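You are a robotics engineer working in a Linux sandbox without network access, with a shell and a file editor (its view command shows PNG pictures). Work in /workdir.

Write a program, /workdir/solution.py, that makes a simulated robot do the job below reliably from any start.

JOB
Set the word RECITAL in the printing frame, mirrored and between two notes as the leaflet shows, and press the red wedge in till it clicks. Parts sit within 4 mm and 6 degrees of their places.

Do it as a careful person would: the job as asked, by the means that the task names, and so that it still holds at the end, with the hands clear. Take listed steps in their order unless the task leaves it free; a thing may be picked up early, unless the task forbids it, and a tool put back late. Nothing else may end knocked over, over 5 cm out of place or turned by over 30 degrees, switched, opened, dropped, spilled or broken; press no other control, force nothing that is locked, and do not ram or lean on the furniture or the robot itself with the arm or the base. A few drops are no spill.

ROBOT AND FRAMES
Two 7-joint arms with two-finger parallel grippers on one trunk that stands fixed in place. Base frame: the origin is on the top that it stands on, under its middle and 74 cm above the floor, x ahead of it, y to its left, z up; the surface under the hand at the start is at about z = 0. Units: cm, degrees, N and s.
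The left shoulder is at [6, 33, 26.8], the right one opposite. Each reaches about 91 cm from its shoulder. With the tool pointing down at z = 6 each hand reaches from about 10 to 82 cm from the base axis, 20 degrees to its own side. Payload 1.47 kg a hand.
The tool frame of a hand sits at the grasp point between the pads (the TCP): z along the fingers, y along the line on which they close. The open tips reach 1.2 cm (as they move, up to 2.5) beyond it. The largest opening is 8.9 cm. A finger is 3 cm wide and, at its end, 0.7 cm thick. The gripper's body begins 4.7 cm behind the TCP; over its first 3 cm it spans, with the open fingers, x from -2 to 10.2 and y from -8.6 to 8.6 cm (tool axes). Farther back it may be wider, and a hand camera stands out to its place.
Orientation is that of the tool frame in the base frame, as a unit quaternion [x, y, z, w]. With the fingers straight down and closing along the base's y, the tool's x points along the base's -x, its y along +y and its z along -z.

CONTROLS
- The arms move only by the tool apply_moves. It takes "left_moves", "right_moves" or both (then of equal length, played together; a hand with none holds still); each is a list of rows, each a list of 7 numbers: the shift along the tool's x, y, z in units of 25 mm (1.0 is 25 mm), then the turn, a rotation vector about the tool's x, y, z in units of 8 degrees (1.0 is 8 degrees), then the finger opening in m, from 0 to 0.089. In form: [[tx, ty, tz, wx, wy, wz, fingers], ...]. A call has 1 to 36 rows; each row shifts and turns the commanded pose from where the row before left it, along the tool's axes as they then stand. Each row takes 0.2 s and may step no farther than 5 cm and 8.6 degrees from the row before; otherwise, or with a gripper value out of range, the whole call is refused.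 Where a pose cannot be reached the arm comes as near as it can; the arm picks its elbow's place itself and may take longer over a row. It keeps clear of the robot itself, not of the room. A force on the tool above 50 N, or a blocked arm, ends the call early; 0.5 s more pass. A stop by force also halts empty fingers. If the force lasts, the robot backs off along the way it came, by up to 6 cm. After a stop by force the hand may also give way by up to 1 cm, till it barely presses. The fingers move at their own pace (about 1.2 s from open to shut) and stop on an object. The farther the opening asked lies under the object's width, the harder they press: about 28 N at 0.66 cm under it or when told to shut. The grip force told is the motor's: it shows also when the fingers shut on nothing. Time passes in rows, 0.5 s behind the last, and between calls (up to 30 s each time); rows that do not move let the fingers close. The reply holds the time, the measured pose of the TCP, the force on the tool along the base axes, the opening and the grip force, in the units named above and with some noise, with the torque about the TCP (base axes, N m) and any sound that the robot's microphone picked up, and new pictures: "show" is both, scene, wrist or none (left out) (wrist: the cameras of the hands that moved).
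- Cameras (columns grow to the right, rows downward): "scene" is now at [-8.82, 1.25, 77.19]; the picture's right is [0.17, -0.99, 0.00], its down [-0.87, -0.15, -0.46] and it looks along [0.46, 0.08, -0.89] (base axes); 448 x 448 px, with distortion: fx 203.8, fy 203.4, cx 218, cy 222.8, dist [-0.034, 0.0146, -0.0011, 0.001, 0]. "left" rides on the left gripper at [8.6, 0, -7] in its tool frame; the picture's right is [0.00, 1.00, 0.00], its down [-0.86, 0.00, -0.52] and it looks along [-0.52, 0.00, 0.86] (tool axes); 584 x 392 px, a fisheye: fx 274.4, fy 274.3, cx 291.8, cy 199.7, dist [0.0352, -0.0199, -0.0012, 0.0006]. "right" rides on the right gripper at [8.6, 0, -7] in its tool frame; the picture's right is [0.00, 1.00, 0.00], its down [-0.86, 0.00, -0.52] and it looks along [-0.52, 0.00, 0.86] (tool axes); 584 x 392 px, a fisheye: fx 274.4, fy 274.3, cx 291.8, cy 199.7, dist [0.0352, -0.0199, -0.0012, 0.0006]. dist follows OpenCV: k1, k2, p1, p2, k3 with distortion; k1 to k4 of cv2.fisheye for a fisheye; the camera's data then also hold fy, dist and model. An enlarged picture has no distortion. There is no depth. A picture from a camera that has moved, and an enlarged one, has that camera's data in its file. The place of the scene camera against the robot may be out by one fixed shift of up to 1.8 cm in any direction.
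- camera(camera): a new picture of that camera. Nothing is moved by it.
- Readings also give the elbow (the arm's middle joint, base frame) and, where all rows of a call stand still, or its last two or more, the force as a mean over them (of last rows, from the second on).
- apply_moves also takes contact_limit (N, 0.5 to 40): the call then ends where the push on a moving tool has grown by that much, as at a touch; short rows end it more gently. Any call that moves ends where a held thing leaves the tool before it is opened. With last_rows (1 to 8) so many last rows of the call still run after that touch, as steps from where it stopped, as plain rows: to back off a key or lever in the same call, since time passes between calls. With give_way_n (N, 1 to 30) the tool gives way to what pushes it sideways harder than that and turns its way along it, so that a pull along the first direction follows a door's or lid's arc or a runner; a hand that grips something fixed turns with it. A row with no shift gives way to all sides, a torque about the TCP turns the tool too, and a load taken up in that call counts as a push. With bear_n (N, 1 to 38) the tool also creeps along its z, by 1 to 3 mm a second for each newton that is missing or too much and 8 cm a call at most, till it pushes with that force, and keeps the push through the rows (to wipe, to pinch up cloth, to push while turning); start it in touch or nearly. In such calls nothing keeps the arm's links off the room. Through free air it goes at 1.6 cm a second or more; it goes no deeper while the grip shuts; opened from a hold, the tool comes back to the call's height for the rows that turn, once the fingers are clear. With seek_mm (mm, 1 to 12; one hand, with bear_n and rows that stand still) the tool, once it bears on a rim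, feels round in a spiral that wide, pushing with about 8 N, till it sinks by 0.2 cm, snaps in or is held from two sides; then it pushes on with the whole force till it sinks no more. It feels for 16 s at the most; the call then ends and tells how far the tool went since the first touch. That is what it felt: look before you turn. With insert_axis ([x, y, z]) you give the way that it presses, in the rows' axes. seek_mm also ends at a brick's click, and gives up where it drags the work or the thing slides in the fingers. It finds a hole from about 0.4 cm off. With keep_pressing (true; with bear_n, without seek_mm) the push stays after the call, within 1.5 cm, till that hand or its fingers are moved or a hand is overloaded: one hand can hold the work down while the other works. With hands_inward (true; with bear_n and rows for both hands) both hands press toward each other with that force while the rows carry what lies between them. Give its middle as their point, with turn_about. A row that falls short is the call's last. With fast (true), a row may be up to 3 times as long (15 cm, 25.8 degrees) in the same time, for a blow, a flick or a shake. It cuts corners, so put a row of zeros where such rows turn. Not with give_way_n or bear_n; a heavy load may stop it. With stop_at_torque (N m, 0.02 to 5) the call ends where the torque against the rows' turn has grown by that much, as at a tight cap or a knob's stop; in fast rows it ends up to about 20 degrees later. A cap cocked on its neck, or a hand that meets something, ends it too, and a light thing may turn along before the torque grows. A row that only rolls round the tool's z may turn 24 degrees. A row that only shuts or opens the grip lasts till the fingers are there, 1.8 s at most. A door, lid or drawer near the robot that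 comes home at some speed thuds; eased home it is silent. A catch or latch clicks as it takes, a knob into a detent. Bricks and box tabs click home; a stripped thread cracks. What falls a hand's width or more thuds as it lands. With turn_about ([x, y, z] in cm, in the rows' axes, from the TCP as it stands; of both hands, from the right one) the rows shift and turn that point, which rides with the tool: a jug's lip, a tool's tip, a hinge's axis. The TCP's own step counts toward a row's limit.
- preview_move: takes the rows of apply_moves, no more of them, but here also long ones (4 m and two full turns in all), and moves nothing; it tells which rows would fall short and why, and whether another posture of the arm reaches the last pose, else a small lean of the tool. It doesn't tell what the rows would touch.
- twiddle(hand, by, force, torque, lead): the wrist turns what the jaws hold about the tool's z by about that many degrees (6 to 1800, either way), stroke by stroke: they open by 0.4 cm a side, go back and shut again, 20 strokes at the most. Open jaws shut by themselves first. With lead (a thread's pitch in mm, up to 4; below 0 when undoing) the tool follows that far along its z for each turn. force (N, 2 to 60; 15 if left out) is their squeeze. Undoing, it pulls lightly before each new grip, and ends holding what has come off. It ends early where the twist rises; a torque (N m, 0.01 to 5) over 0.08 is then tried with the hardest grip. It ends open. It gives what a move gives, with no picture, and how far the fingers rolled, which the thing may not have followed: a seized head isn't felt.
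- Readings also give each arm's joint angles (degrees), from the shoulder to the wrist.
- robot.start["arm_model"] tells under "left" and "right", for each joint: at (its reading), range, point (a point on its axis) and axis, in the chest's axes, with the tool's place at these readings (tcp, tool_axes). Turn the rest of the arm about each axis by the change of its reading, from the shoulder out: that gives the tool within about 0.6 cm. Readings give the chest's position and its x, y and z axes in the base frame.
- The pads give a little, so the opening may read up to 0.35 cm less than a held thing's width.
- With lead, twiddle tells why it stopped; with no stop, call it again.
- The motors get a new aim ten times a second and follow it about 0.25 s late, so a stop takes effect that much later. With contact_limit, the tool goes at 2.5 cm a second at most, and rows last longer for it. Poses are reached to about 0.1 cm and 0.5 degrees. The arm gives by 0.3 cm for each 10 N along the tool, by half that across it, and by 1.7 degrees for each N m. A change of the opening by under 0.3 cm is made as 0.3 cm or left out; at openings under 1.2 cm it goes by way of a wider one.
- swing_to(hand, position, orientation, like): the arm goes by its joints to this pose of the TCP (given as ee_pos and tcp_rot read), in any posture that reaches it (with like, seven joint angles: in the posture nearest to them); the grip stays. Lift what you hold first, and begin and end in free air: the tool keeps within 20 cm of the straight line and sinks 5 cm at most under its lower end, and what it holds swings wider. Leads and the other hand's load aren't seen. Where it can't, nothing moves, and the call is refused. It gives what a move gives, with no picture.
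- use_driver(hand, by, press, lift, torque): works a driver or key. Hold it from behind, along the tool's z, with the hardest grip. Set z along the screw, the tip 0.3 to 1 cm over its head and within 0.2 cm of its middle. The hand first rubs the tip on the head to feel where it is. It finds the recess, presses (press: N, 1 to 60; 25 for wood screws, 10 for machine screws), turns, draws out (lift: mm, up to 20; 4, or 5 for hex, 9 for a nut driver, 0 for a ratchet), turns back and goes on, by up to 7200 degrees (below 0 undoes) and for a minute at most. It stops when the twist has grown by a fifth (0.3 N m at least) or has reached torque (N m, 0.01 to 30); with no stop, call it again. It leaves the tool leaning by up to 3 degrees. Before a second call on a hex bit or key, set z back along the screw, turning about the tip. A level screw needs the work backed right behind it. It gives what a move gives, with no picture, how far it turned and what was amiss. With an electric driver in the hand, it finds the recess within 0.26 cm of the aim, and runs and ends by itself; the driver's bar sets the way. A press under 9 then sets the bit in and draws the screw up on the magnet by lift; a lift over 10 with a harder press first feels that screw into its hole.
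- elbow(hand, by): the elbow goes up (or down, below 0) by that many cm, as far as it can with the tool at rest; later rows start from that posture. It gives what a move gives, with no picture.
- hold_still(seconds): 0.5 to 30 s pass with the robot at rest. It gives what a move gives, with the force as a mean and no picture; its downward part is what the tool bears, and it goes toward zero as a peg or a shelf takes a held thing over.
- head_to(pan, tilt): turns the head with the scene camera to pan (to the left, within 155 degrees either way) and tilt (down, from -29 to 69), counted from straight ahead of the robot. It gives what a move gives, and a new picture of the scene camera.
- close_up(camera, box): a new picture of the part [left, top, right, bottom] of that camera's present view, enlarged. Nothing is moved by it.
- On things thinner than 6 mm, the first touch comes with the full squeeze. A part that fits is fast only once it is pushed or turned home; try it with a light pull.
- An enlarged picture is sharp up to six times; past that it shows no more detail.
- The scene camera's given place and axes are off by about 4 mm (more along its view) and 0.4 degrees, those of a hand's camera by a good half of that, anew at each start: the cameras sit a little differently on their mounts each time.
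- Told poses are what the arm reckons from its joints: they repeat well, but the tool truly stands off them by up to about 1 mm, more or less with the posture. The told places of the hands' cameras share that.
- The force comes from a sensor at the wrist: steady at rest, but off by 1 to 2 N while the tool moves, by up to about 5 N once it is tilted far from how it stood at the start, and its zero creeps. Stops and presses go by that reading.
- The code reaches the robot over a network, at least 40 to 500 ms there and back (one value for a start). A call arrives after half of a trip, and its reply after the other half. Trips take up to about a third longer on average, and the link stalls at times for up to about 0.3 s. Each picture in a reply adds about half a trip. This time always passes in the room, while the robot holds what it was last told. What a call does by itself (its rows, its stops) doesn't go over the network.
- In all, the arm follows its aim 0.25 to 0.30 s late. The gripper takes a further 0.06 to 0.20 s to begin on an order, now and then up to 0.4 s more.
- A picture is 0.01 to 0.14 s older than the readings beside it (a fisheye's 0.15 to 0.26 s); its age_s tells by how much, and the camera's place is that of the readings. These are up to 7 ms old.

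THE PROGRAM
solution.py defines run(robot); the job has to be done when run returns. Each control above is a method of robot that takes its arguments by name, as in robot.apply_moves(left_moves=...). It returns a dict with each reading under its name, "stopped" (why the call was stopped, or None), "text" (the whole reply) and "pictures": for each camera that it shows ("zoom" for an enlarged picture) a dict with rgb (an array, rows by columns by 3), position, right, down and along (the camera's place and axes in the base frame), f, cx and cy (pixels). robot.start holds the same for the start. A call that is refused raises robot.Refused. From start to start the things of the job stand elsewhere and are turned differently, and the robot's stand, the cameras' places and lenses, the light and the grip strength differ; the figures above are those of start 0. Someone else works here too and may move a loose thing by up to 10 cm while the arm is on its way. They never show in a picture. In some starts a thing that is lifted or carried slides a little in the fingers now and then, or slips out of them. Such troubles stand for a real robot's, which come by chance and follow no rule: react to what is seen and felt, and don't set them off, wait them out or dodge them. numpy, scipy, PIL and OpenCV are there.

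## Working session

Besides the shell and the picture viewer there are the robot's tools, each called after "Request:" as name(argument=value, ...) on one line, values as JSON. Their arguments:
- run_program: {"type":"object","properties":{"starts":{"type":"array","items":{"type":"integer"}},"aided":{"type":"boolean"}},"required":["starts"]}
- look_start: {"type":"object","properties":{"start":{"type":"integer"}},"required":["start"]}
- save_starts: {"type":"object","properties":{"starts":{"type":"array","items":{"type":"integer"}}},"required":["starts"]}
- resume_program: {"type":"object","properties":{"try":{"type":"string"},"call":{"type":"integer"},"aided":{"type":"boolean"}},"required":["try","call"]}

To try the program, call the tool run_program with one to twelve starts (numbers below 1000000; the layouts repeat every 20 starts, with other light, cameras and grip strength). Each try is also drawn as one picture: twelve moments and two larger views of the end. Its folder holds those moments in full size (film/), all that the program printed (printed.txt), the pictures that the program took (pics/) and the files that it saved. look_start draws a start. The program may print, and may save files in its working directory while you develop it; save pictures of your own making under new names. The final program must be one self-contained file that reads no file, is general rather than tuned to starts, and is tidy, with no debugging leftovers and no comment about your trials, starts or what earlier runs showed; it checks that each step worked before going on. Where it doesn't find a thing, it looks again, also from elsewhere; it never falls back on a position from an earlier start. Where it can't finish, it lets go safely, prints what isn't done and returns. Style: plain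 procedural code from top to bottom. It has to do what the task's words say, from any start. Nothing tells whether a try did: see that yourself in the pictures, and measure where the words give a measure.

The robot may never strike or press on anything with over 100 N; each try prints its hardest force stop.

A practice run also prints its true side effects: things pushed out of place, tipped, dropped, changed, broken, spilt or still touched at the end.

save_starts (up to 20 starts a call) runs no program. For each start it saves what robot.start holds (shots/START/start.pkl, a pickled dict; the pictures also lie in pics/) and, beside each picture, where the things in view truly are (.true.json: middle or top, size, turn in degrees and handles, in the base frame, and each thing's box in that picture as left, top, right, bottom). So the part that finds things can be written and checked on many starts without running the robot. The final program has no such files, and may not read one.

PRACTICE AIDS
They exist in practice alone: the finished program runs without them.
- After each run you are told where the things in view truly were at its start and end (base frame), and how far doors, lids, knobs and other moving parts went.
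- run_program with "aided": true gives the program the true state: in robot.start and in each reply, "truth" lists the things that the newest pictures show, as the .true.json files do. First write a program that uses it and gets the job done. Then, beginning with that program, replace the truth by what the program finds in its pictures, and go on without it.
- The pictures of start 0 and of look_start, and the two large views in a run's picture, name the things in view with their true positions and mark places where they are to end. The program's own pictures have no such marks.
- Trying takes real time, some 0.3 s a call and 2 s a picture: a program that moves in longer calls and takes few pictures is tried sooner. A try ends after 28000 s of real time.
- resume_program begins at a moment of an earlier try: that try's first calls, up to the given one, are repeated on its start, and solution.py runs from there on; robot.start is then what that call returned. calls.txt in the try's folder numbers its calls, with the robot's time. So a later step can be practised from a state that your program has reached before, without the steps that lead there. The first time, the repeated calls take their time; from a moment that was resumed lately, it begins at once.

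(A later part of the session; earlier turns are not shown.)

```bash
cd /workdir; cat dev/p5_see.py
```

```text
# ---------------------------------------------------------------- looking

def remounted(camera, change):
    """A camera's place and axes after a shift and a turn in its own axes."""
    return camera.place + change[:3] @ camera.axes, spin(np.radians(change[3:])) @ camera.axes


def lens_of(raw):
    return dict(f=np.array([raw['f'], raw.get('fy', raw['f'])]), centre=np.array([raw['cx'], raw['cy']]),
                fisheye=raw['dist'] if raw.get('model') == 'fisheye' else None)


def hand_camera(hand, raw):
    """A hand's camera, in the tool's axes, as one of its pictures tells it."""
    place, R = tool(hand)
    return SimpleNamespace(place=(raw['position'] - place) @ R, size=np.array(raw['rgb'].shape[1::-1]), lens=lens_of(raw),
                           axes=np.array([raw['right'], raw['down'], raw['along']]) @ R, gains=white_balance(raw['rgb']))


def view_from(hand, lens):
    place, R = tool(hand)
    return SimpleNamespace(place=place + R @ W.cameras[hand].place, axes=W.cameras[hand].axes @ R.T, **lens)


def as_picture(hand, raw):
    picture = view_from(hand, lens_of(raw))
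    picture.rgb = raw['rgb']
    add_layers(picture, W.cameras[hand].gains)
    return picture


def wide_picture(hand):
    return as_picture(hand, do('camera', camera=hand)['pictures'][hand])


def close_picture(hand, place, width=9.5):
    """An enlarged picture of what lies around place."""
    view, size = view_from(hand, W.cameras[hand].lens), W.cameras[hand].size
    side = int(np.clip(view.f[0] * width / norm(place - view.place), 98, size.min()))
    left, top = np.clip(project(view, place) - side / 2, 0, size - side).astype(int).tolist()
    return as_picture(hand, do('close_up', camera=hand, box=[left, top, left + side, top + side])['pictures']['zoom'])


def aim(hands, place, distance, heading, tilts=(0, 15, -15, 30)):
    """Points one of the hands' cameras at place, if possible from the side of heading; gives that hand."""
    options = []
    for hand in hands:
        for off, tilt in lattice(np.arange(-180, 180, 30), tilts):
            R, camera = down(heading + off, tilt), W.cameras[hand]
            found = cheapest_posture(hand, place - R @ (camera.place + distance * camera.axes[2]), R)
            if found:
                options.append((found[0] + abs(off) / 15 + abs(tilt) / 10, hand, found[1]))
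    if not options:
        raise Trouble('no camera can look there')
    _, hand, joints = min(options, key=lambda option: option[0])
    travel(hand, joints)
    return hand


# ---------------------------------------------------------------- finding the frame, the boards and the leaflet

def rim(half, z):
    """Points round a level rectangle."""
    return np.vstack([lattice(np.linspace(-0.9, 0.9, 7) * half[0], (-half[1], half[1]), [z]),
                      lattice((-half[0], half[0]), np.linspace(-0.8, 0.8, 4) * half[1], [z])])


def locate(picture, layer, inside, outside, xs, ys, headings):
    """Finds a thing on the table by a layer that is high at its inside points and low at its outside points."""
    points = np.vstack([inside, outside])
    weights = np.r_[np.full(len(inside), 1 / len(inside)), np.full(len(outside), -1 / len(outside))]
    step, swivel = xs[1] - xs[0], headings[1] - headings[0]
    for _ in range(3):
        spots = lattice(xs, ys, [0])
        scores = np.array([sample(picture, layer, spots[:, None] + points @ turn(2, h).T) @ weights for h in headings])
        k, i = np.unravel_index(scores.argmax(), scores.shape)
        thing = flat_thing(*spots[i, :2], headings[k])
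        step, swivel, around = step / 3, swivel / 3, np.arange(-4, 5)
        xs, ys, headings = spots[i, 0] + around * step, spots[i, 1] + around * step, headings[k] + around * swivel
    thing.score = scores.max()
    return thing


def darkness(picture, layer):
    return np.clip(1 - layer / np.percentile(picture.light, 70), 0, 0.8)


def locate_frame(picture):
    """The frame is dark blue but for the light label on its front wall."""
    inside = np.vstack([rim(FRAME_HALF - 0.5, FRAME_TOP), lattice(range(-8, 9, 2), [-1.2, 1.2], [FRAME_TOP])])
    outside = np.vstack([rim(FRAME_HALF + 0.6, FRAME_TOP), rim(FRAME_HALF + 1.5, FRAME_TOP)])
    dark = darkness(picture, picture.unblue)
    frame = locate(picture, dark, inside, outside, np.arange(10, 46, 1.2), np.arange(-30, 40, 1.2), np.arange(0, 180, 6.0))
    label = lattice(np.linspace(-2.5, 2.5, 11), [LABEL_Y - 0.4, LABEL_Y - 0.1], [FRAME_TOP])
    front, back = sample(picture, dark, to_world(frame, [label, label * [1, -1, 1]])).mean(1)
    if front > back:
        frame.R = frame.R @ turn(2, 180)
    return frame if frame.score > 0.25 and abs(front - back) > 0.2 else None


def locate_boards(picture):
    """A dark board lies on either side of the frame."""
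    inside = np.vstack([rim(BOARD_HALF - inset, BOARD_TOP) for inset in (0.4, 1.5, 5)])
    outside = np.vstack([rim(BOARD_HALF + outset, BOARD_TOP) for outset in (0.4, 1.5)])
    boards = [locate(picture, darkness(picture, picture.light), inside, outside, np.arange(15, 46, 1.5),
                     W.frame.place[1] + side * np.arange(12, 42, 1.5), np.arange(-30, 31, 5.0)) for side in (1, -1)]
    return [board for board in boards if board.score > 0.12]


def locate_leaflet(picture):
    """The leaflet stands behind the work. Near its foot are two dark drawings of the frame, above them a grey band."""
    def on_face(border, band):
        drawings = [to_world(flat_thing(*drawing), rim(np.array([7.1, 2.05]) + border, 0))
                    for drawing in ((-4.05, 5.3, -7), (12, 4.85, 0))]
        flat = np.vstack(drawings + [lattice(range(-18, 18, 3), [band], [0])])
        return flat @ turn(0, 90 - np.degrees(LEAFLET_LEAN)).T + [0, LEAFLET_FOOT, 0]

    leaflet = locate(picture, darkness(picture, picture.light), on_face(-0.5, 12), on_face(0.7, 16),
                     np.arange(46, 72, 0.8), np.arange(-35, 36, 0.8), np.arange(-114, -65, 3.0))
    return leaflet if leaflet.score > 0.2 else None


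def frame_edges(picture, frame, reach):
    """Points of the frame's outline, up to reach from where expected: ray, outward normal, distance and height."""
    offsets = np.arange(-reach - 0.3, reach + 0.3, 0.02)
    edges = []
    for axis, sign in ((0, 1), (0, -1), (1, 1), (1, -1)):
        normal, length = sign * np.eye(3)[axis], FRAME_HALF[1 - axis] - 0.5
        z = FRAME_TOP if to_local(frame, picture.place) @ normal < FRAME_HALF[axis] else 0.0
        line = normal * FRAME_HALF[axis] + z * UP + np.arange(-length, length, 0.2)[:, None] * np.eye(3)[1 - axis]
        points = to_world(frame, line[:, None] + offsets[:, None] * normal)
        light = cv2.blur(sample(picture, picture.unblue, points), (3, 1))
        no_wood = sample(picture, picture.wood + picture.red, points) < 0.3
        slope = (light[:, 19:-11] - light[:, 11:-19]) * no_wood[:, 15:-15] * no_wood[:, 30:]
        for i in np.flatnonzero((slope.max(1) > 15) & in_picture(picture, points, 4).all(1)):
            crest = np.maximum(slope[i] - 0.6 * slope[i].max(), 0) * (abs(offsets - offsets[slope[i].argmax()]) < 0.2)[:-30]
            ray = picture.axes @ (crest @ points[i, 15:-15] / crest.sum() - picture.place)
            edges.append([*ray, *normal, FRAME_HALF[axis], z])
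    return np.reshape(edges, (-1, 8))


def edge_errors(picture, edges, frame, mount):
    """By how much edge points miss the frame's outline."""
    eye, axes = remounted(picture, mount)
    rays = edges[:, :3] @ axes
    points = eye + rays * ((edges[:, 7] - eye[2]) / rays[:, 2])[:, None]
    return (to_local(frame, points) * edges[:, 3:6]).sum(1) - edges[:, 6]


def fit_frame(pictures, frame, mount_doubt=1e-4):
    """The frame fitted to its outline in some pictures, or None; and the shift and turn of the camera's mount."""
    start = np.array([*frame.place[:2], heading_of(frame.R[:, 0]), 0, 0, 0, 0, 0, 0])
    doubt = np.r_[5, 5, 20, np.full(6, mount_doubt)]

    def errors(change):
        values = start + change * doubt
        return np.concatenate([edge_errors(picture, points, flat_thing(*values[:3]), values[3:])
                               for picture, points in zip(pictures, edges)])

    change = np.zeros(9)
    for reach, scale in ((0.9, 0.1), (0.6, 0.03)):
        edges = [frame_edges(picture, frame, reach) for picture in pictures]
        if min(len(points) for points in edges) < 50:
            return None, None
        for _ in range(4):
            weights = 1 / np.hypot(1, errors(change) / scale)
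            change = least_squares(lambda c: np.r_[errors(c) * weights, 0.2 * c], change, max_nfev=3).x
        frame = flat_thing(*(start + change * doubt)[:3])
    if (abs(errors(change)) < 0.08).mean() < 0.6:
        return None, None
    return frame, (change * doubt)[3:]


def adopt_frame(frame):
    """Takes a new place of the frame, and with it of the parts that are set."""
    for part in W.row:
        part.place, part.R = to_world(frame, to_local(W.frame, part.place)), frame.R @ W.frame.R.T @ part.R
    W.frame = frame


# Where the camera is aimed, from which side, and with what tilt of the hand.
OVERVIEWS = [((36, 5, 0), 180, 10), ((36, -12, 0), 150, 10), ((36, 20, 0), 210, 10), ((28, 0, 0), 90, 10)]
LEAFLET_VIEWS = [((62, 0, 14), 180, -12), ((62, -15, 14), 150, -12), ((62, 20, 14), 210, -12)]


def search(hand, locator, views, name):
    """Looks down from high up, from one view after the other, until a thing is found."""
    for place, heading, tilt in views:
        aim([hand], np.array(place), 52 - place[2] / 2, heading, [tilt])
        thing = locator(wide_picture(hand))
        if thing:
            return thing
    raise Trouble(f'the {name} was not found')


def find_layout():
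    """Finds the leaflet, the frame and the boards."""
    W.leaflet = search('left', locate_leaflet, LEAFLET_VIEWS, 'leaflet')
    W.frame = search('left', locate_frame, OVERVIEWS, 'frame')
    W.boards = locate_boards(wide_picture('left'))
    W.middle = np.mean([thing.place[1] for thing in [W.frame] + W.boards])


def calibrate(hand):
    """Measures the frame from three sides, which also tells how the hand's camera really sits."""
    for _ in range(3):
        pictures = []
        for distance, side in ((30, 90), (21, 0), (21, 180)):
            aim([hand], to_world(W.frame, FRAME_TOP * UP), distance, heading_of(W.frame.R[:, 0]) + side, [0])
            pictures.append(wide_picture(hand))
        frame, mount = fit_frame(pictures, W.frame, 0.25)
        if frame:
            camera = W.cameras[hand]
            camera.place, camera.axes = remounted(camera, mount)
            return adopt_frame(frame)
        adopt_frame(search(hand, locate_frame, OVERVIEWS, 'frame'))
    raise Trouble('the frame could not be measured')


# ---------------------------------------------------------------- finding the parts

def unexplained(picture):
    """The places at which wood or red shows that nothing known accounts for, and whether each is red."""
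    known = np.zeros(picture.rgb.shape[:2], np.uint8)
    for part in known_parts():
        paint(known, picture, part.kind, part.place, part.R, 1, 1)
    paint_label(known, picture, 1)
    free = 1 - cv2.dilate(known, np.ones((5, 5))).astype(np.float32)
    xs, ys = np.arange(-10, 70, 0.2), W.middle + np.arange(-64, 64, 0.2)
    points = lattice(xs, ys, [1.8]).reshape(len(xs), len(ys), 3)
    found = []
    for red in (False, True):
        mask = (sample(picture, free * (picture.red if red else picture.wood), points) > 0.5).astype(np.uint8)
        for operation, size in ((cv2.MORPH_CLOSE, 7), (cv2.MORPH_OPEN, 5)):
            mask = cv2.morphologyEx(mask, operation, cv2.getStructuringElement(cv2.MORPH_ELLIPSE, (size, size)))
        _, _, stats, centres = cv2.connectedComponentsWithStats(mask)
        for (_, _, width, height, area), (j, i) in zip(stats[1:], centres[1:]):
            place = points[int(i), int(j)]
            sight_line = np.linspace(place, picture.place, 60)
            at_work = -4 < place[0] < W.leaflet.place[0] and abs(place[1] - W.middle) < 52
            if area > 55 and max(width, height) < 50 and at_work and leaflet_gap(sight_line).min() > 0.3:
                found.append((place, red))
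    return found


def examine(hand, place, red, before=None):
    """Makes out the part at place in an enlarged picture and notes it; gives it, or None."""
    part = recognise(close_picture(hand, place), place, red, before)
    if part:
        W.loose = [other for other in W.loose if norm(other.place - part.place) > 1.8] + [part]
    return part


def survey(hand):
    """Notes the parts in a camera's view that are not known yet; gives the places that stay in doubt."""
    doubtful = []
    for place, red in unexplained(wide_picture(hand)):
        if all(norm(part.place - place) > 1.5 for part in known_parts()) and not examine(hand, place, red):
            doubtful.append((place, red))
    return doubtful


def look_closer(place, red, heading, before=None):
    """Examines what lies at place, aslant from the side of heading."""
    try:
        return examine(aim(SIDE, place, 22, heading, (-12, 0, 15, 30)), place, red, before)
    except Trouble:
        return before


def make_sure(part):
    """Looks at a part from further sides until there is no doubt about it; gives it, or None."""
    red = part.kind == 'wedge'
    telling_side = heading_of(part.R[:, 1 if red else 2])
    for off in (0, 90, 180, 270):
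        if part and not part.sure:
            forget(part)
            W.last_seen = part.place
            part = look_closer(part.place, red, telling_side + off, part)
    return part


def find(kind):
    """A loose part of a kind. If none is known, looks where one was lost, then all over the table."""
    def candidates():
        return [part for part in W.loose if part.kind == kind]

    areas = [np.array([x, W.middle + y, 0.0]) for x in (32, 12) for y in (0, 25, -25, 42, -42)]
    if W.last_seen is not None:
        areas = [W.last_seen * [1, 1, 0]] * 2 + sorted(areas, key=lambda area: norm(area - W.last_seen))
    for number, area in enumerate(areas * 2):
        if candidates() and W.last_seen is None:
            break
        W.last_seen = None
        heading = 180 + 135 * number
        try:
            doubtful = survey(aim(SIDE, area, 38, heading))
        except Trouble:
            continue
        for place, red in doubtful:
            if not candidates() and red == (kind == 'wedge') and norm(place - area) < 25:
                look_closer(place, red, heading + 90)
        for part in W.loose:
            if not candidates() and kind != 'wedge' and norm(part.place - area) < 25:
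                make_sure(part)
                W.last_seen = None
    if not candidates():
        raise Failure(f'the {kind} was not found')
    return max(reversed(candidates()), key=lambda part: (outside_by(W.frame, FRAME_HALF, part.place) < 0, part.sure))
```

```bash
cd /workdir; cat dev/p6_plan.py
```

```text
# ---------------------------------------------------------------- planning grips

HOVER = 8.2  # the height of the fingertips from which they go down to a part or a place
PAD_INSET = 0.2  # the pads end this far from a part's left face, clear of its neighbour in the row
OPEN_BY = 1.3
EASY, NO_WAY = 15.0, 99.0  # costs of grips


def tool_for(held, place, R):
    """The tool's pose that puts a held part, given in the tool's axes, in a pose."""
    R_tool = R @ held.R.T
    return place - R_tool @ held.place, R_tool


def slot_pose(kind, gap=0.0):
    """The pose of the next part in the slot, a gap to the right of its place."""
    x = sum(SIZE[part.kind][0] for part in W.row) - SLOT_HALF[0] + gap + SIZE[kind][0] / 2
    return to_world(W.frame, [x, SLOT_Y, SLOT_FLOOR + SIZE[kind][2] / 2]), W.frame.R


def hover_over(place, R, way=UP):
    """The tool's place, back along a way, from which it comes down to a pose."""
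    return place + way * max(3, (HOVER - place[2] - 3 * R[2, 2]) / way[2])


def is_free(place, R, way, opening, part=None):
    """Whether the hand gets down to a pose without touching anything but the part."""
    points = place + hand_points(opening) @ R.T
    return table_gap(np.vstack([points + back * way for back in (0, 1.5, 3)]), part).min() > 0.04


def reach(hand, place, R, way=UP):
    """The cost and the joint angles of the best posture from which to come down to a pose, or None."""
    low, low_costs = postures(hand, place, R, at_work=True)
    high, high_costs = postures(hand, hover_over(place, R, way), R) if len(low) else (low, None)
    if not len(high):
        return None
    apart = cdist(high, low)
    costs = np.where(apart < 55, low_costs + apart / 25, np.inf).min(1) + high_costs
    costs += norm(high - joints_of(hand)) / 100
    return (costs.min(), high[costs.argmin()]) if np.isfinite(costs.min()) else None


def make_grip(part, offset, axes, width, up, rest, cost):
    """A grip given in the part's axes. It is to leave the part in a rest, or in the slot if that is None."""
    return SimpleNamespace(place=to_world(part, offset), R=part.R @ axes, width=width, way=part.R @ up, rest=rest,
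                           held=make_part(part.kind, -np.array(offset) @ axes, axes.T), cost=cost)


def setting_grips(part):
    """Grips on an upright part's front and back, so high that it can go straight into the slot."""
    size = SIZE[part.kind]
    for half_turn in (0, 180) if part.kind in ('I', 'wedge') else (0,):
        twin = make_part(part.kind, part.place, part.R @ turn(2, half_turn))
        for heading, depth in lattice((0, 180), (1.0, 0.7)):
            aside = 0 if part.kind == 'wedge' else PAD_HALF_WIDTH + PAD_INSET - size[0] / 2
            offset = [aside, 0, size[2] / 2 - depth + fingertip(size[1])]
            yield make_grip(twin, offset, down(heading), size[1], UP, None, 15 * (1 - depth))


def leaning_grips(part, toward, angles, rest):
    """Grips with the hand leaning toward one of the part's level axes, its pads clear of the old and new ground."""
    up = RESTS[rest_of(part.R)][2]
    closing = np.cross(up, toward)
    points = OUTLINE[part.kind]
    width, middle = np.ptp(points @ closing), ((points @ closing).max() + (points @ closing).min()) / 2
    for angle, side, margin in lattice(angles, (1, -1), (0.25, 0.55)):
        back = np.cos(np.radians(angle)) * up + np.sin(np.radians(angle)) * toward
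        axes = np.column_stack([np.cross(back, side * closing), side * closing, -back])
        tip = middle * closing
        for ground in [up] if rest[2] @ up else [up, toward]:
            tip = tip + ground * max(-0.2, (points @ ground).min() + margin + PAD_HALF_WIDTH * abs(axes[:, 0] @ ground))
        if ((BODY[part.kind] - tip) @ back).max() > 0.4:
            cost = 6 * margin + 2 * (1 - abs(closing[1])) + (angle / 20 if rest[2] @ up else abs(angle - 45) / 10)
            yield make_grip(part, tip + fingertip(width) * back, axes, width, up, rest, cost)


def useful_grips(part):
    """Grips that bring a part on: into the slot, or by a quarter turn nearer to upright."""
    now = rest_of(part.R)
    if now == 0:
        return list(setting_grips(part))
    return [grip for rest, needed in zip(RESTS, TURNS_NEEDED) if needed == TURNS_NEEDED[now] - 1
            for grip in leaning_grips(part, rest[2], (25, 30, 35, 55, 60, 65), rest)]


def pinching_grips(part, toward, rest):
    """Shallow grips on the top of a part, for one that lies between other things."""
    up, closing, points = rest[2], np.cross(rest[2], toward), OUTLINE[part.kind]
    width, middle = np.ptp(points @ closing), ((points @ closing).max() + (points @ closing).min()) / 2
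    for depth, aside in lattice((0.8, 0.5, 0.27), (0, 1, -1)):
        offset = middle * closing + aside * toward + ((BODY[part.kind] @ up).max() - depth + fingertip(width)) * up
        yield make_grip(part, offset, np.column_stack([-toward, closing, -up]), width, up, rest, 5 / depth + abs(aside))


def carrying_grips(part):
    """Grips that take a part, resting as it does, to a handier place."""
    rest = RESTS[rest_of(part.R)]
    return [grip for toward in (rest[0], -rest[0], rest[1], -rest[1])
            for grip in (*leaning_grips(part, toward, (0, 18, 35, 50), rest), *pinching_grips(part, toward, rest))]


def workable(part, grips):
    """Those of the grips that an arm can take, each with its hand and posture, the best first."""
    plans = []
    for grip in grips:
        if grip.way[2] < 0.6 or not is_free(grip.place, grip.R, grip.way, grip.width + OPEN_BY, part):
            continue
        for hand in SIDE:
            start = reach(hand, grip.place, grip.R, grip.way)
            end = start and (reach(hand, *tool_for(grip.held, *slot_pose(part.kind))) if grip.rest is None else [0])
            if end:
                plans.append(SimpleNamespace(**{**vars(grip), 'hand': hand, 'joints': start[1],
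                                                'cost': grip.cost + start[0] + end[0]}))
    return sorted(plans, key=lambda plan: plan.cost)


def free_spots(hand):
    """Level places with room around them, the handiest first."""
    spots = lattice(np.arange(16, 44, 2), W.middle + np.arange(-44, 45, 2), [0])
    room = np.minimum(outside_by(W.frame, FRAME_HALF, spots), leaflet_gap(spots) - 3)
    for place in [part.place for part in known_parts()] + W.blocked:
        room = np.minimum(room, norm(spots[:, :2] - place[:2]) - 2)
    for board in W.boards:
        beyond = outside_by(board, BOARD_HALF, spots)
        spots[beyond < 0, 2] = BOARD_TOP
        room[abs(beyond) < 3.2] = 0
    costs = norm(spots - [34, 18 * SIDE[hand], 0]) / 4 - np.minimum(room, 8)
    return spots[room > 3.5][np.argsort(costs[room > 3.5])]


def find_stage(hand, held, width, rest):
    """Where to put a held part down in a rest: its pose there, the arm's posture and the cost of the next grip."""
    stages = []
    for spot in free_spots(hand)[:60:4]:
        options = []
        for R in turn(2, np.arange(0, 360, 30)) @ rest:
            staged = make_part(held.kind, spot + lowest(held.kind, R) * UP, R)
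            pose = tool_for(held, staged.place, R)
            found = is_free(pose[0] + 0.3 * UP, pose[1], UP, width + OPEN_BY) and reach(hand, *pose)
            if found:
                options.append((found[0], staged, found[1]))
        for cost, staged, joints in sorted(options, key=lambda option: option[0])[:5]:
            onward = min([plan.cost for plan in workable(staged, useful_grips(staged))], default=NO_WAY)
            stages.append(SimpleNamespace(part=staged, joints=joints, cost=cost, onward=onward))
            if min(stage.onward for stage in stages) < EASY - 3 + len(stages) / 4:
                return min(stages, key=lambda stage: stage.cost + stage.onward)
    return min(stages, key=lambda stage: stage.cost + stage.onward, default=None)


def first_with_a_future(plans, limit):
    """The first of some plans that ends in the slot, or at a place from where the next grip costs less than limit."""
    for plan in plans[:4]:
        stage = plan.rest is not None and find_stage(plan.hand, plan.held, plan.width, plan.rest)
        if plan.rest is None or stage and stage.onward < limit:
            return plan
    return None


def make_plan(part):
    """The grip by which a part is taken next. Where it lies awkwardly for the arms, it is carried elsewhere first."""
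    direct = first_with_a_future(workable(part, useful_grips(part)), NO_WAY)
    cost = direct.cost + len(W.refused) if direct else NO_WAY
    if cost < EASY:
        return direct
    return first_with_a_future(workable(part, carrying_grips(part)), cost - 4) or direct


def ways_out(part):
    """Shifts by which a part slides freely to a place where it can be gripped, the best first."""
    body = to_world(part, lattice(*[np.linspace(-0.85, 0.85, 4)] * 3) * SIZE[part.kind] / 2)
    least_gap = min(table_gap(body).min(), 0.1) - 0.05
    ways = []
    for distance, heading in lattice((3, 6), range(0, 360, 30)):
        shift = distance * W.frame.R @ turn(2, heading)[:, 0]
        if table_gap(np.vstack([body + share * shift for share in np.linspace(0, 1, 9)])).min() > least_gap:
            moved = make_part(part.kind, part.place + shift, part.R)
            plans = workable(moved, carrying_grips(moved))
            if plans:
                ways.append((plans[0].cost + distance / 3 - min(len(plans), 20) / 5, shift))
    return [shift for _, shift in sorted(ways, key=lambda way: way[0])]


def plan_drag(part):
    """For a part that offers no grip: how the shut fingers on its top can draw it out, or None."""
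    top = part.place + lowest(part.kind, -part.R) * UP
    for shift in ways_out(part)[:5]:
        drags = []
        for hand, (heading, tilt) in itertools.product(SIDE, lattice(range(0, 360, 30), (0, -20, -35))):
            R = down(heading, tilt)
            place = top - R @ [-PAD_HALF_WIDTH * np.sign(np.round(R[2, 0], 3)), 0, fingertip(0)]
            if all(is_free(place + share * shift, R, UP, 0.0) for share in (0, 0.5, 1)):
                start, end = reach(hand, place, R), reach(hand, place + shift, R)
                if start and end:
                    drags.append(SimpleNamespace(hand=hand, place=place, R=R, shift=shift, joints=start[1],
                                                 cost=start[0] + end[0] - tilt / 5))
        if drags:
            return min(drags, key=lambda drag: drag.cost)
    return None
```

```bash
cd /workdir; cat dev/p7_job.py
```

```text
# ---------------------------------------------------------------- handling the parts

SQUEEZE_BY = 1.0
ENTRY_GAP = 0.9  # a block goes down this far from its neighbour and is then slid up to it
NUDGES = (0, 0.05, 0.1, 0.15, 0, -0.05, -0.1, -0.15, -0.22, 0.22)  # across the slot, to feel for the way in
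TOUCH = 4.0
HARDEST_PRESS = 46.0


def still_held(hand):
    return W.now[hand + '_grip_width'] > W.opening[hand] + 0.35


def check_held(hand):
    if not still_held(hand):
        raise Trouble('it has slipped out')


def back_off(hand):
    rise(hand, HOVER - 3 * tool(hand)[1][2, 2])


def draw_out(part):
    """Draws a part out of a cramped place, with the shut fingers bearing lightly on its top."""
    drag = plan_drag(part)
    if drag is None:
        raise Trouble('it can be neither gripped nor drawn out')
    hand, R = drag.hand, drag.R
    travel(hand, drag.joints)
    set_fingers(hand, 0.0)
    check_reach(hand, drag.place, R)
    glide(hand, drag.place + UP, R, 0.5, contact_limit=TOUCH)
    glide(hand, drag.place - 0.8 * UP, R, 0.15, contact_limit=TOUCH)
    glide(hand, tool(hand)[0] - 0.15 * UP, R)
    glide(hand, tool(hand)[0] + drag.shift - 0.1 * UP, R, 0.4, contact_limit=3 * TOUCH)
    back_off(hand)
    set_fingers(hand, 4.7)


def get_above(kind):
    """Brings a hand above a part and looks at it from there; gives the grip for it."""
    part, seen_by = make_sure(find(kind)), None
    for _ in range(5):
        if part is None or part.kind != kind:
            raise Trouble('it is not where it was seen')
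        plan = make_plan(part)
        forget(part)
        W.last_seen = part.place
        if plan is None:
            draw_out(part)
            raise Trouble('it had to be drawn out first')
        set_fingers(plan.hand, plan.width + OPEN_BY)
        place, R = tool(plan.hand)
        if (seen_by == plan.hand and norm(hover_over(plan.place, plan.R, plan.way) - place) < 2.5
                and norm(turn_between(R, plan.R)) < 25):
            return plan
        travel(plan.hand, plan.joints)
        part, seen_by = examine(plan.hand, part.place, kind == 'wedge', part), plan.hand
    raise Trouble('its pose stays in doubt')


def pick_up(kind):
    """Takes a part and lifts it."""
    grip = get_above(kind)
    hand, hover = grip.hand, hover_over(grip.place, grip.R, grip.way)
    glide(hand, hover, grip.R)
    check_reach(hand, grip.place, grip.R)
    if not glide(hand, grip.place, grip.R, 0.4, contact_limit=TOUCH):
        raise Trouble('the fingers met something')
    set_fingers(hand, max(0.0, grip.width - SQUEEZE_BY))
    if not -0.4 < W.now[hand + '_grip_width'] - grip.width < 0.15:
        set_fingers(hand, grip.width + OPEN_BY)
        raise Trouble('the fingers did not close on it')
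    W.grip = grip
    glide(hand, hover, grip.R, 1.0)


def let_go(grip, by):
    set_fingers(grip.hand, grip.width + by)
    W.grip = None
    back_off(grip.hand)


def put_down(grip):
    """Puts the held part on a free spot, from where it is taken anew."""
    hand = grip.hand
    stage = find_stage(hand, grip.held, grip.width, grip.rest)
    if stage is None:
        raise Trouble('there is no place to put it down')
    part = stage.part
    travel(hand, stage.joints)
    place, R = tool_for(grip.held, part.place, part.R)
    glide(hand, hover_over(place, R), R)
    check_reach(hand, place, R)
    if glide(hand, place + 1.2 * UP, R, 0.5, contact_limit=TOUCH):
        glide(hand, place - 0.15 * UP, R, 0.15, contact_limit=TOUCH)
    check_held(hand)
    if tool(hand)[0][2] > place[2] + 0.9:
        W.blocked.append(part.place)
        raise Trouble('it met something on its way down')
    let_go(grip, OPEN_BY)
    part.lead = 0.3
    part.sure = True
    W.loose.append(part)
    W.last_seen, W.refused = None, []


def see_held(grip):
    """Measures how the part lies in the fingers; tells whether it could be made out."""
    place, R = tool(grip.hand)
    expected = make_part(grip.held.kind, place + R @ grip.held.place, R @ grip.held.R)
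    picture = close_picture(grip.hand, expected.place, 7.5)
    coarse, fine = (evidence(picture, expected.place, expected.kind == 'wedge', known_parts(), scale)
                    for scale in (24, 64))
    finger = lattice((-PAD_HALF_WIDTH, PAD_HALF_WIDTH), grip.width / 2 + np.array([-0.1, 1]), (-1, fingertip(grip.width)))
    for view, side in itertools.product((coarse, fine), (1, -1)):
        paint_hull(view.counts, view, place + finger * [1, side, 1] @ R.T, 0)
    guesses = [make_part(expected.kind, expected.place - sunk * UP, spin(np.radians(tipped) * R[:, 1]) @ expected.R)
               for sunk, tipped in lattice((0, 0.5), (0, 15, -15))]
    rough = min([refine(coarse, guess, 0.15, 8, turns=[R[:, 1]], anchor=expected) for guess in guesses],
                key=lambda part: part.error)
    seen = refine(fine, rough, 0.05, 10, turns=[R[:, 1]], anchor=expected)
    if seen.misfit < 0.06:
        grip.held = make_part(seen.kind, (seen.place - place) @ R, R.T @ seen.R)
    return seen.misfit < 0.06


def follow_frame(hand):
    """Measures the frame from above the slot, which is exact across it; measures it anew if it seems to have moved."""
    frame, _ = fit_frame([wide_picture(hand)], W.frame)
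    just_measured, W.just_measured = W.just_measured, False
    if frame and abs(to_local(W.frame, frame.place)[1]) < 0.5:
        frame.place = to_world(frame, to_local(frame, W.frame.place) * [1, 0, 0])
        adopt_frame(frame)
    elif not just_measured:
        calibrate(hand)
        W.just_measured = True
        raise Trouble('the frame had to be measured anew')


def lower_into_slot(grip):
    """Brings the held part down in the slot, feeling for the way in; tells whether it went in.

    The wedge comes down aslant, which closes up the row, and stops just above its catch.
    """
    hand, kind = grip.hand, grip.held.kind
    follow_frame(hand)
    made_out = see_held(grip)
    gap, slant, lowest_stop, highest_stop = (0.1, 0.45, 0.3, 0.62) if kind == 'wedge' else (ENTRY_GAP, 0, -0.1, 0.45)
    place, R = tool_for(grip.held, *slot_pose(kind, gap))
    check_held(hand)
    if not made_out or not is_free(place + 0.25 * UP, R, UP, grip.width):
        grip.rest = RESTS[0]
        raise Trouble('it has shifted too far in the fingers')
    over_rim = place + W.frame.R @ [slant, 0, FRAME_TOP - SLOT_FLOOR + 0.35]
    glide(hand, hover_over(over_rim, R), R)
    check_reach(hand, place, R)
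    for nudge in np.outer(NUDGES, W.frame.R[:, 1]):
        if not glide(hand, over_rim + nudge, R, 0.5, contact_limit=TOUCH):
            break
        glide(hand, place + nudge + lowest_stop * UP, R, 0.15, contact_limit=TOUCH)
        check_held(hand)
        if tool(hand)[0][2] < place[2] + highest_stop:
            return True
        glide(hand, tool(hand)[0] + 0.4 * UP, R)
    back_off(hand)
    return False


def seen_in_slot(hand, part):
    """A part that should be in the slot as a picture shows it there, or None."""
    picture = close_picture(hand, part.place + UP, 7.5)
    others = [other for other in known_parts() if other is not part]
    seen = part
    for scale, sigma in ((24, 0.13), (64, 0.05)):
        seen = refine(evidence(picture, seen.place, part.kind == 'wedge', others, scale), seen, sigma, 8, anchor=part)
    return seen if seen.misfit < 0.08 else None


def is_in_place(seen, part):
    """Whether what was seen lies where a part of the row belongs. The wedge finds its seat as it is pressed."""
    leeway = 2 if part.kind == 'wedge' else 1
    return (seen is not None and (abs(to_local(part, seen.place)) < leeway * np.array([0.33, 0.25, 0.35])).all()
            and (abs(turn_between(part.R, seen.R)) < leeway * np.array([8, 10, 5])).all())


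def misplaced(parts, hand=None):
    """Those of some parts that are not seen in their places: by a hand from where it is, or else from other sides."""
    for side in (90, 270, 0):
        if parts and not hand:
            middle = np.mean([part.place for part in parts], axis=0)
            hand = aim(SIDE, middle, 27, heading_of(W.frame.R[:, 0]) + side, (15, 30, 0))
        parts, hand = [part for part in parts if not is_in_place(seen_in_slot(hand, part), part)], None
    return parts


def set_in_slot(grip):
    """Sets the held part at the end of the row and checks that it sits there."""
    hand, kind = grip.hand, grip.held.kind
    found = reach(hand, *tool_for(grip.held, *slot_pose(kind)))
    if found is None:
        grip.rest = RESTS[0]
        raise Trouble('this grip does not reach the slot')
    travel(hand, found[1])
    W.clicked = False
    if not any(lower_into_slot(grip) for _ in range(2)):
        grip.rest = RESTS[0]
        raise Trouble('it does not enter the slot')
    if kind != 'wedge':
        place, R = tool(hand)
        glide(hand, place - (ENTRY_GAP + 0.2) * W.frame.R[:, 0] + 0.05 * UP, R, 0.1, contact_limit=2 * TOUCH)
    let_go(grip, 0.8)
    part = make_part(kind, *slot_pose(kind))
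    W.last_seen = part.place
    if misplaced([part], hand):
        raise Trouble('it does not sit right')
    part.in_row = True
    W.row.append(part)
    W.last_seen, W.refused = None, []


def recover():
    """Gets the working hand clear after something went wrong."""
    if W.grip and not still_held(W.grip.hand):
        W.last_seen = tool(W.grip.hand)[0]
        let_go(W.grip, OPEN_BY)
    if W.working:
        back_off(W.working)


def persist(name, step, attempts):
    """Repeats a step until it tells that it is done, starting anew wherever something goes wrong."""
    for _ in range(attempts):
        try:
            if step():
                return
        except (Trouble, W.robot.Refused) as trouble:
            print(f'{name}: {trouble}; trying again')
            recover()
    raise Failure(f'{name} did not succeed')


def bring_on(kind):
    """Takes a part and sets it in the row, or puts it down nearer to upright; tells whether it is in the row."""
    if W.grip is None:
        pick_up(kind)
    check_held(W.grip.hand)
    if W.grip.rest is not None:
        put_down(W.grip)
        return False
    set_in_slot(W.grip)
    return True


def press_wedge():
    """Presses on the wedge with the shut fingers, harder and harder, until it clicks."""
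    if W.clicked:
        return True
    tip = to_world(W.row[-1], [0.05, 0, SIZE['wedge'][2] / 2 + fingertip(0)])
    options = [(reach(hand, tip, R), hand, R) for hand in SIDE for R in (W.frame.R @ down(0), W.frame.R @ down(180))]
    options = [option for option in options if option[0]]
    if not options:
        raise Trouble('no hand reaches it')
    (_, joints), hand, R = min(options, key=lambda option: option[0][0])
    travel(hand, joints)
    follow_frame(hand)
    set_fingers(hand, 0.0)
    check_reach(hand, tip, R)
    glide(hand, tip + 1.5 * UP, R, 0.5, contact_limit=TOUCH)
    unloaded = np.array(do('hold_still', seconds=0.5)[hand + '_wrist_force'])
    glide(hand, tip - 0.3 * UP, R, 0.15, contact_limit=TOUCH)
    force = np.zeros(3)
    while not W.clicked and force[2] < HARDEST_PRESS and tool(hand)[0][2] > tip[2] - 0.6:
        shift = (0.015 * force * [1, 1, 0] - 0.12 * UP) @ R
        reply = do('apply_moves', **{hand + '_moves': [[*(shift / 2.5).tolist(), 0, 0, 0, 0], [0] * 7, [0] * 7]})
        force = reply[hand + '_wrist_force'] - unloaded
        if reply['stopped']:
            break
    back_off(hand)
    set_fingers(hand, 4.7)
    if not W.clicked:
        raise Trouble('it has not clicked')
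    return True


def check_row():
    """Looks at every part of the row once more."""
    doubtful = misplaced(W.row)
    if doubtful:
        raise Failure('not seen in place in the frame: ' + ', '.join(part.kind for part in doubtful))
    return True


# ---------------------------------------------------------------- the job

def get_ready():
    """Parks the arms, finds the things on the table and measures the cameras' mounts."""
    for hand in SIDE:
        rise(hand, 38)
        set_fingers(hand, 4.7)
    for hand in SIDE:
        park(hand)
    find_layout()
    doubtful = survey('left') + survey('right')
    calibrate('left')
    calibrate('right')
    for place, red in doubtful + survey('left'):
        if all(norm(part.place - place) > 2 for part in W.loose):
            look_closer(place, red, 180)
    return True


def stand_clear():
    """Puts down what is still held and takes the working arm away."""
    if W.grip:
        W.grip.rest = RESTS[0] if W.grip.rest is None else W.grip.rest
        put_down(W.grip)
    if W.working:
        park(W.working)
    return True


def run(robot):
    vars(W).update(robot=robot, now=dict(robot.start), opening={hand: 8.9 for hand in SIDE}, working=None, grip=None,
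                   refused=[], blocked=[], frame=None, leaflet=None, boards=[], loose=[], row=[], middle=0.0,
                   last_seen=None, just_measured=False, clicked=False)
    W.cameras = {hand: hand_camera(hand, robot.start['pictures'][hand]) for hand in SIDE}
    try:
        persist('finding the work', get_ready, 3)
        for kind in STEPS[len(W.row):]:
            persist(f'setting the {kind}', lambda: bring_on(kind), 20)
        persist('pressing the wedge', press_wedge, 3)
        persist('checking the row', check_row, 3)
        print('Done: the row is set and the wedge has clicked.')
    except Failure as failure:
        print(f'Not done: {failure}. Still to set: {STEPS[len(W.row):]}. The wedge has clicked: {W.clicked}.')
    try:
        persist('standing clear', stand_clear, 4)
    except Failure as failure:
        print(f'Not done: {failure}.')
```

```bash
cd /workdir; cat dev/off.py dev/hook.py dev/stress.py dev/last.sh dev/tr.sh dev/sub.py; ls runs
```

```text
import sys,pickle,time,numpy as np,cv2
sys.path.insert(0,'/workdir/dev')
from truth import layout
import glob
for f in sorted(glob.glob('/workdir/dev/p[0-9]_*.py')): exec(compile(open(f).read(),f,'exec'))
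np.set_printoptions(linewidth=200,suppress=True,precision=2)
def mkpic(p,gains=np.ones(3)):
    pic=SimpleNamespace(rgb=p['rgb'],place=np.array(p['position']),axes=np.array([p['right'],p['down'],p['along']]),f=np.array([p['f'],p.get('fy',p['f'])]),centre=np.array([p['cx'],p['cy']]),fisheye=p.get('dist') if p.get('model')=='fisheye' else None)
    add_layers(pic,gains);return pic
def overlay(pic,part,w=6.4,layer=False):
    v=window(pic,part.place,50,w)
    im=sample(pic,pic.rgb,v.points).copy()
    if layer: im=np.dstack([sample(pic,pic.red if part.kind=='wedge' else pic.wood,v.points)*200]*3).astype(np.uint8)
    m=paint(blank(v),v,part.kind,part.place,part.R)
    cs,_=cv2.findContours(m,cv2.RETR_LIST,cv2.CHAIN_APPROX_NONE);cv2.drawContours(im,cs,-1,(0,255,0),1)
    cv2.putText(im,'%s %.3f %.2f'%(part.kind,part.misfit,getattr(part,'lead',0)),(3,16),0,0.55,(255,255,0),2)
    return im[:,:,::-1]
from mont import mont
import json
class Replay:
    def __init__(self,run,start='*'):
        self.dir=glob.glob('/workdir/runs/%03d_start%s'%(run,start))[0]
        self.log={e['n']:e for e in pickle.load(open(self.dir+'/log.pkl','rb'))}
    def at(self,n):
        e=self.log[n];vars(W).update(pickle.loads(e['state']));W.now=e['now']
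        hand=e['args']['camera']
        fs=sorted([x for x in glob.glob(self.dir+'/pics/*.json') if 'true' not in x and '/000_' not in x],key=lambda x:int(x.split('/')[-1].split('_')[0]))
        f=fs[sorted(self.log).index(n)]
        raw=json.load(open(f));raw['rgb']=cv2.imread(f[:-4]+'png')[:,:,::-1].copy()
        raw=raw if 'position' in raw else {**raw,**raw.get('camera',{})}
        return hand,as_picture(hand,raw)
class Resumed(Replay):
    def at(self,n):
        e=self.log[n];vars(W).update(pickle.loads(e['state']));W.now=e['now']
        hand=e['args']['camera']
        fs=sorted([x for x in glob.glob(self.dir+'/pics/*.json') if 'true' not in x and '/000_' not in x],key=lambda x:int(x.split('/')[-1].split('_')[0]))
        f=fs[len(fs)-len(self.log)+sorted(self.log).index(n)]
        raw=json.load(open(f));raw['rgb']=cv2.imread(f[:-4]+'png')[:,:,::-1].copy()
        raw=raw if 'position' in raw else {**raw,**raw.get('camera',{})}
        return hand,as_picture(hand,raw)


# ---- development hooks
import time as _time, pickle as _pickle, traceback as _tb
np.set_printoptions(linewidth=200, suppress=True, precision=2)
_LOG = []
_N = [0]
_KN = {'music': 'note', 'red': 'wedge'}
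def _truth(kind, place):
    best = None
    for t in W.now.get('truth') or []:
        n = t['name'].split()
        k = _KN.get(n[0]) or (n[1].upper() if n[0] == 'letter' else t['name'])
        if k == kind and 'centre' in t:
            d = norm(np.array(t['centre']) - place)
            if best is None or d < best[0]:
                best = (d, t)
    return '' if best is None else 'TRUE %s yaw %s tilt %s' % (best[1]['centre'], best[1]['yaw'], best[1]['tilt'])
def _show(p):
    if p is None:
        return 'None'
    c = p.place + (0.15 * p.R[:, 2] if p.kind != 'wedge' else 0)
    return '%s %s yaw %.1f rest %d lean %.1f misfit %.3f lead %.2f %s' % (p.kind, c, heading_of(p.R[:, 0]) if rest_of(p.R) not in (1, 2) else heading_of(p.R[:, 2]), rest_of(p.R), lean_of(p.R), getattr(p, 'misfit', -1), getattr(p, 'lead', 0), _truth(p.kind, p.place))
def _say(*a):
    with open('diag.txt', 'a') as f:
        _print('[%d %.0f]' % (_N[0], W.now.get('clock', 0)), *a, file=f)
_print = print
def print(*a):
    _say(*a)
    if not ('trying again' in a[0]):
        _print(*a)
def _state():
    return {k: v for k, v in vars(W).items() if k not in ('robot', 'now', 'lens')}
def _wrap(name, after):
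    f = globals()[name]
    def g(*a, **k):
        r = f(*a, **k)
        after(r, *a, **k)
        return r
    globals()[name] = g
class _Robot:
    def __init__(self, robot):
        self._r = robot
        self.start, self.Refused = robot.start, robot.Refused
    def __getattr__(self, name):
        def f(**k):
            _N[0] += 1
            try:
                r = getattr(self._r, name)(**k)
            except self.Refused as e:
                _say('REFUSED', name, e, np.array(k.get('like', 0)))
                raise
            if r.get('stopped'):
                h = W.working or 'left'
                _say('  stopped', name, r['stopped'][8:90].replace('the force on the tool changed by as much as', ''), r.get(h + '_ee_pos'), r.get(h + '_wrist_force'))
            if name == 'apply_moves' and W.working and W.opening[W.working] == 0:
                _say('  press', r[W.working + '_ee_pos'], r[W.working + '_wrist_force'])
            for line in r['text'].split('\n'):
                if 'sound' in line or 'heard' in line or 'out of reach' in line or 'fall short' in line:
                    _say('  text:', line[:200])
            if name in ('camera', 'close_up'):
                _LOG.append(dict(n=_N[0], name=name, args=k, now={a: b for a, b in {**W.now, **r}.items() if a not in ('pictures', 'text', 'arm_model')}, state=_pickle.dumps(_state())))
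            return r
        return f
_wrap('examine', lambda r, hand, place, red, before=None: _say('examine', hand[0], place, 'd%.0f' % norm(tool(hand)[0] - place), '->', _show(r)))
_wrap('make_plan', lambda r, part: _say('plan', part.kind, r and (r.hand, 'set' if r.rest is None else 'rest%d' % rest_of(r.rest), 'cost %.1f tilt %.0f' % (r.cost, np.degrees(np.arcsin(r.R[2, 0]))), r.joints.round())))
def _held(r, g):
    p, R = tool(g.hand)
    _say('held', r, g.held.place, turn_between(g.R0, g.held.R), 'planned', g.p0, 'width %.2f' % W.now[g.hand + '_grip_width'], _show(make_part(g.held.kind, p + R @ g.held.place, R @ g.held.R)))
_wrap('see_held', _held)
def _picked(r, kind):
    W.grip.p0, W.grip.R0 = W.grip.held.place, W.grip.held.R
_wrap('pick_up', _picked)
def _fr(r, pics, frame, doubt=0):
    f, m = r
    _say('frame', f and (f.place[:2], '%.2f' % heading_of(f.R[:, 0])), m if doubt else '', _truth('printing frame', frame.place))
_wrap('fit_frame', _fr)
_wrap('plan_drag', lambda r, part: _say('drag', r and (r.hand, r.shift, r.cost, r.R[:, 2])))
_wrap('find_layout', lambda r: _say('layout', ['%s %.1f %.2f' % (t.place[:2], heading_of(t.R[:, 0]), t.score) for t in [W.frame, W.leaflet] + W.boards]))
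_wrap('seen_in_slot', lambda r, hand, part: _say('in slot', r and ((r.place - part.place) @ W.frame.R, turn_between(W.frame.R, r.R)), _show(r)))
_wrap('lower_into_slot', lambda r, g: _say('lowered', r, (tool(g.hand)[0] - tool_for(g.held, *slot_pose(g.held.kind))[0]) @ W.frame.R, 'z %.2f' % tool(g.hand)[0][2], W.now[g.hand + '_wrist_force']))
_run = run
_hc = hand_camera
def hand_camera(hand, raw):
    return raw and _hc(hand, raw)
def run(robot):
    t = _time.time()
    for h in SIDE:
        robot.start['pictures'].setdefault(h, None)
    try:
        _run(_Robot(robot))
    except Exception:
        print(_tb.format_exc())
    _say('real time %.0f' % (_time.time() - t))
    _pickle.dump(_LOG, open('log.pkl', 'wb'))

# ---- stress: lets parts fall over the frame
_set = set_in_slot
_dropped = {}
def set_in_slot(grip):
    rng = np.random.default_rng(_N[0])
    key = len(W.row)
    if key >= 2 and _dropped.get(key, 0) < 1:
        _dropped[key] = _dropped.get(key, 0) + 1
        hand = grip.hand
        found = reach(hand, *tool_for(grip.held, *slot_pose(grip.held.kind)))
        travel(hand, found[1])
        place, R = tool(hand)
        x = to_local(W.frame, place)[0]
        target = to_world(W.frame, [np.clip(x + rng.uniform(-6, 6), -9, 9), rng.uniform(-1.5, 2), place[2]])
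        glide(hand, target, R @ spin(np.radians(rng.uniform(-1, 1, 3) * [15, 25, 35])))
        W.opening[hand] = 6.0
        v = rng.uniform(-0.15, 0.15, 2).tolist()
        do('apply_moves', **{hand + '_moves': [[*v, 0, 0, 0, 0, 0.06]] * 5})
        W.grip = None
        W.last_seen = tool(hand)[0]
        raise Trouble('FORCED DROP')
    return _set(grip)
#!/bin/bash
# last.sh DIR FROM TO : the diagnostics between two calls
awk -F'[][ ]' -v a=$2 -v b=$3 '$2>=a && $2<=b' $1/diag.txt | sed -E 's/array//g; s/ +/ /g; s/stopped apply_moves in row/stop/; s/was asked; the//; s/misfit -1.000 lead 0.00//; s/; trying again//; s/examine/ex/; s/misfit/mf/' | cut -c1-${4:-170}
#!/bin/bash
for d in "$@"; do echo "== $d $(grep -E "real time" $d/diag.txt)"; grep -E "trying again|REFUSED|Not done|Traceback|Error|lowered False|held False|frame None|thud|drag" $d/diag.txt | sed -E "s/ +/ /g; s/; trying again//; s/the arm was stopped on its way: .*left the tool.*/DROP/; s/swing_to it found no way there; nothing moved//; s/setting the //" | cut -c1-130 | uniq -f2 -c; done
def sub(f,a,b):
    f='/workdir/dev/'+f
    s=open(f).read(); assert s.count(a)==1,(f,a,s.count(a)); open(f,'w').write(s.replace(a,b))
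def between(f,a,b,new):
    f='/workdir/dev/'+f
    s=open(f).read(); assert s.count(a)==1,(f,a,s.count(a)); i=s.index(a); j=s.index(b,i+1) if b else len(s)
    open(f,'w').write(s[:i]+new+s[j:])
002_start2
003_start0
004_start0
005_start2
006_start2
007_start2
008_start0
009_start0
010_start0
011_start0
012_start0
013_start1
013_start2
013_start3
013_start6
014_start15
014_start3
014_start4
014_start5
014_start6
014_start7
014_start8
014_start9
015_start3
016_start10
016_start11
016_start12
016_start13
016_start14
016_start16
016_start17
016_start18
016_start19
016_start28
016_start3
016_start6
017_start10
017_start19
017_start3
017_start6
018_start11
018_start12
018_start13
018_start14
018_start16
018_start17
018_start18
018_start28
019_start41
019_start42
019_start44
019_start46
019_start51
019_start53
```

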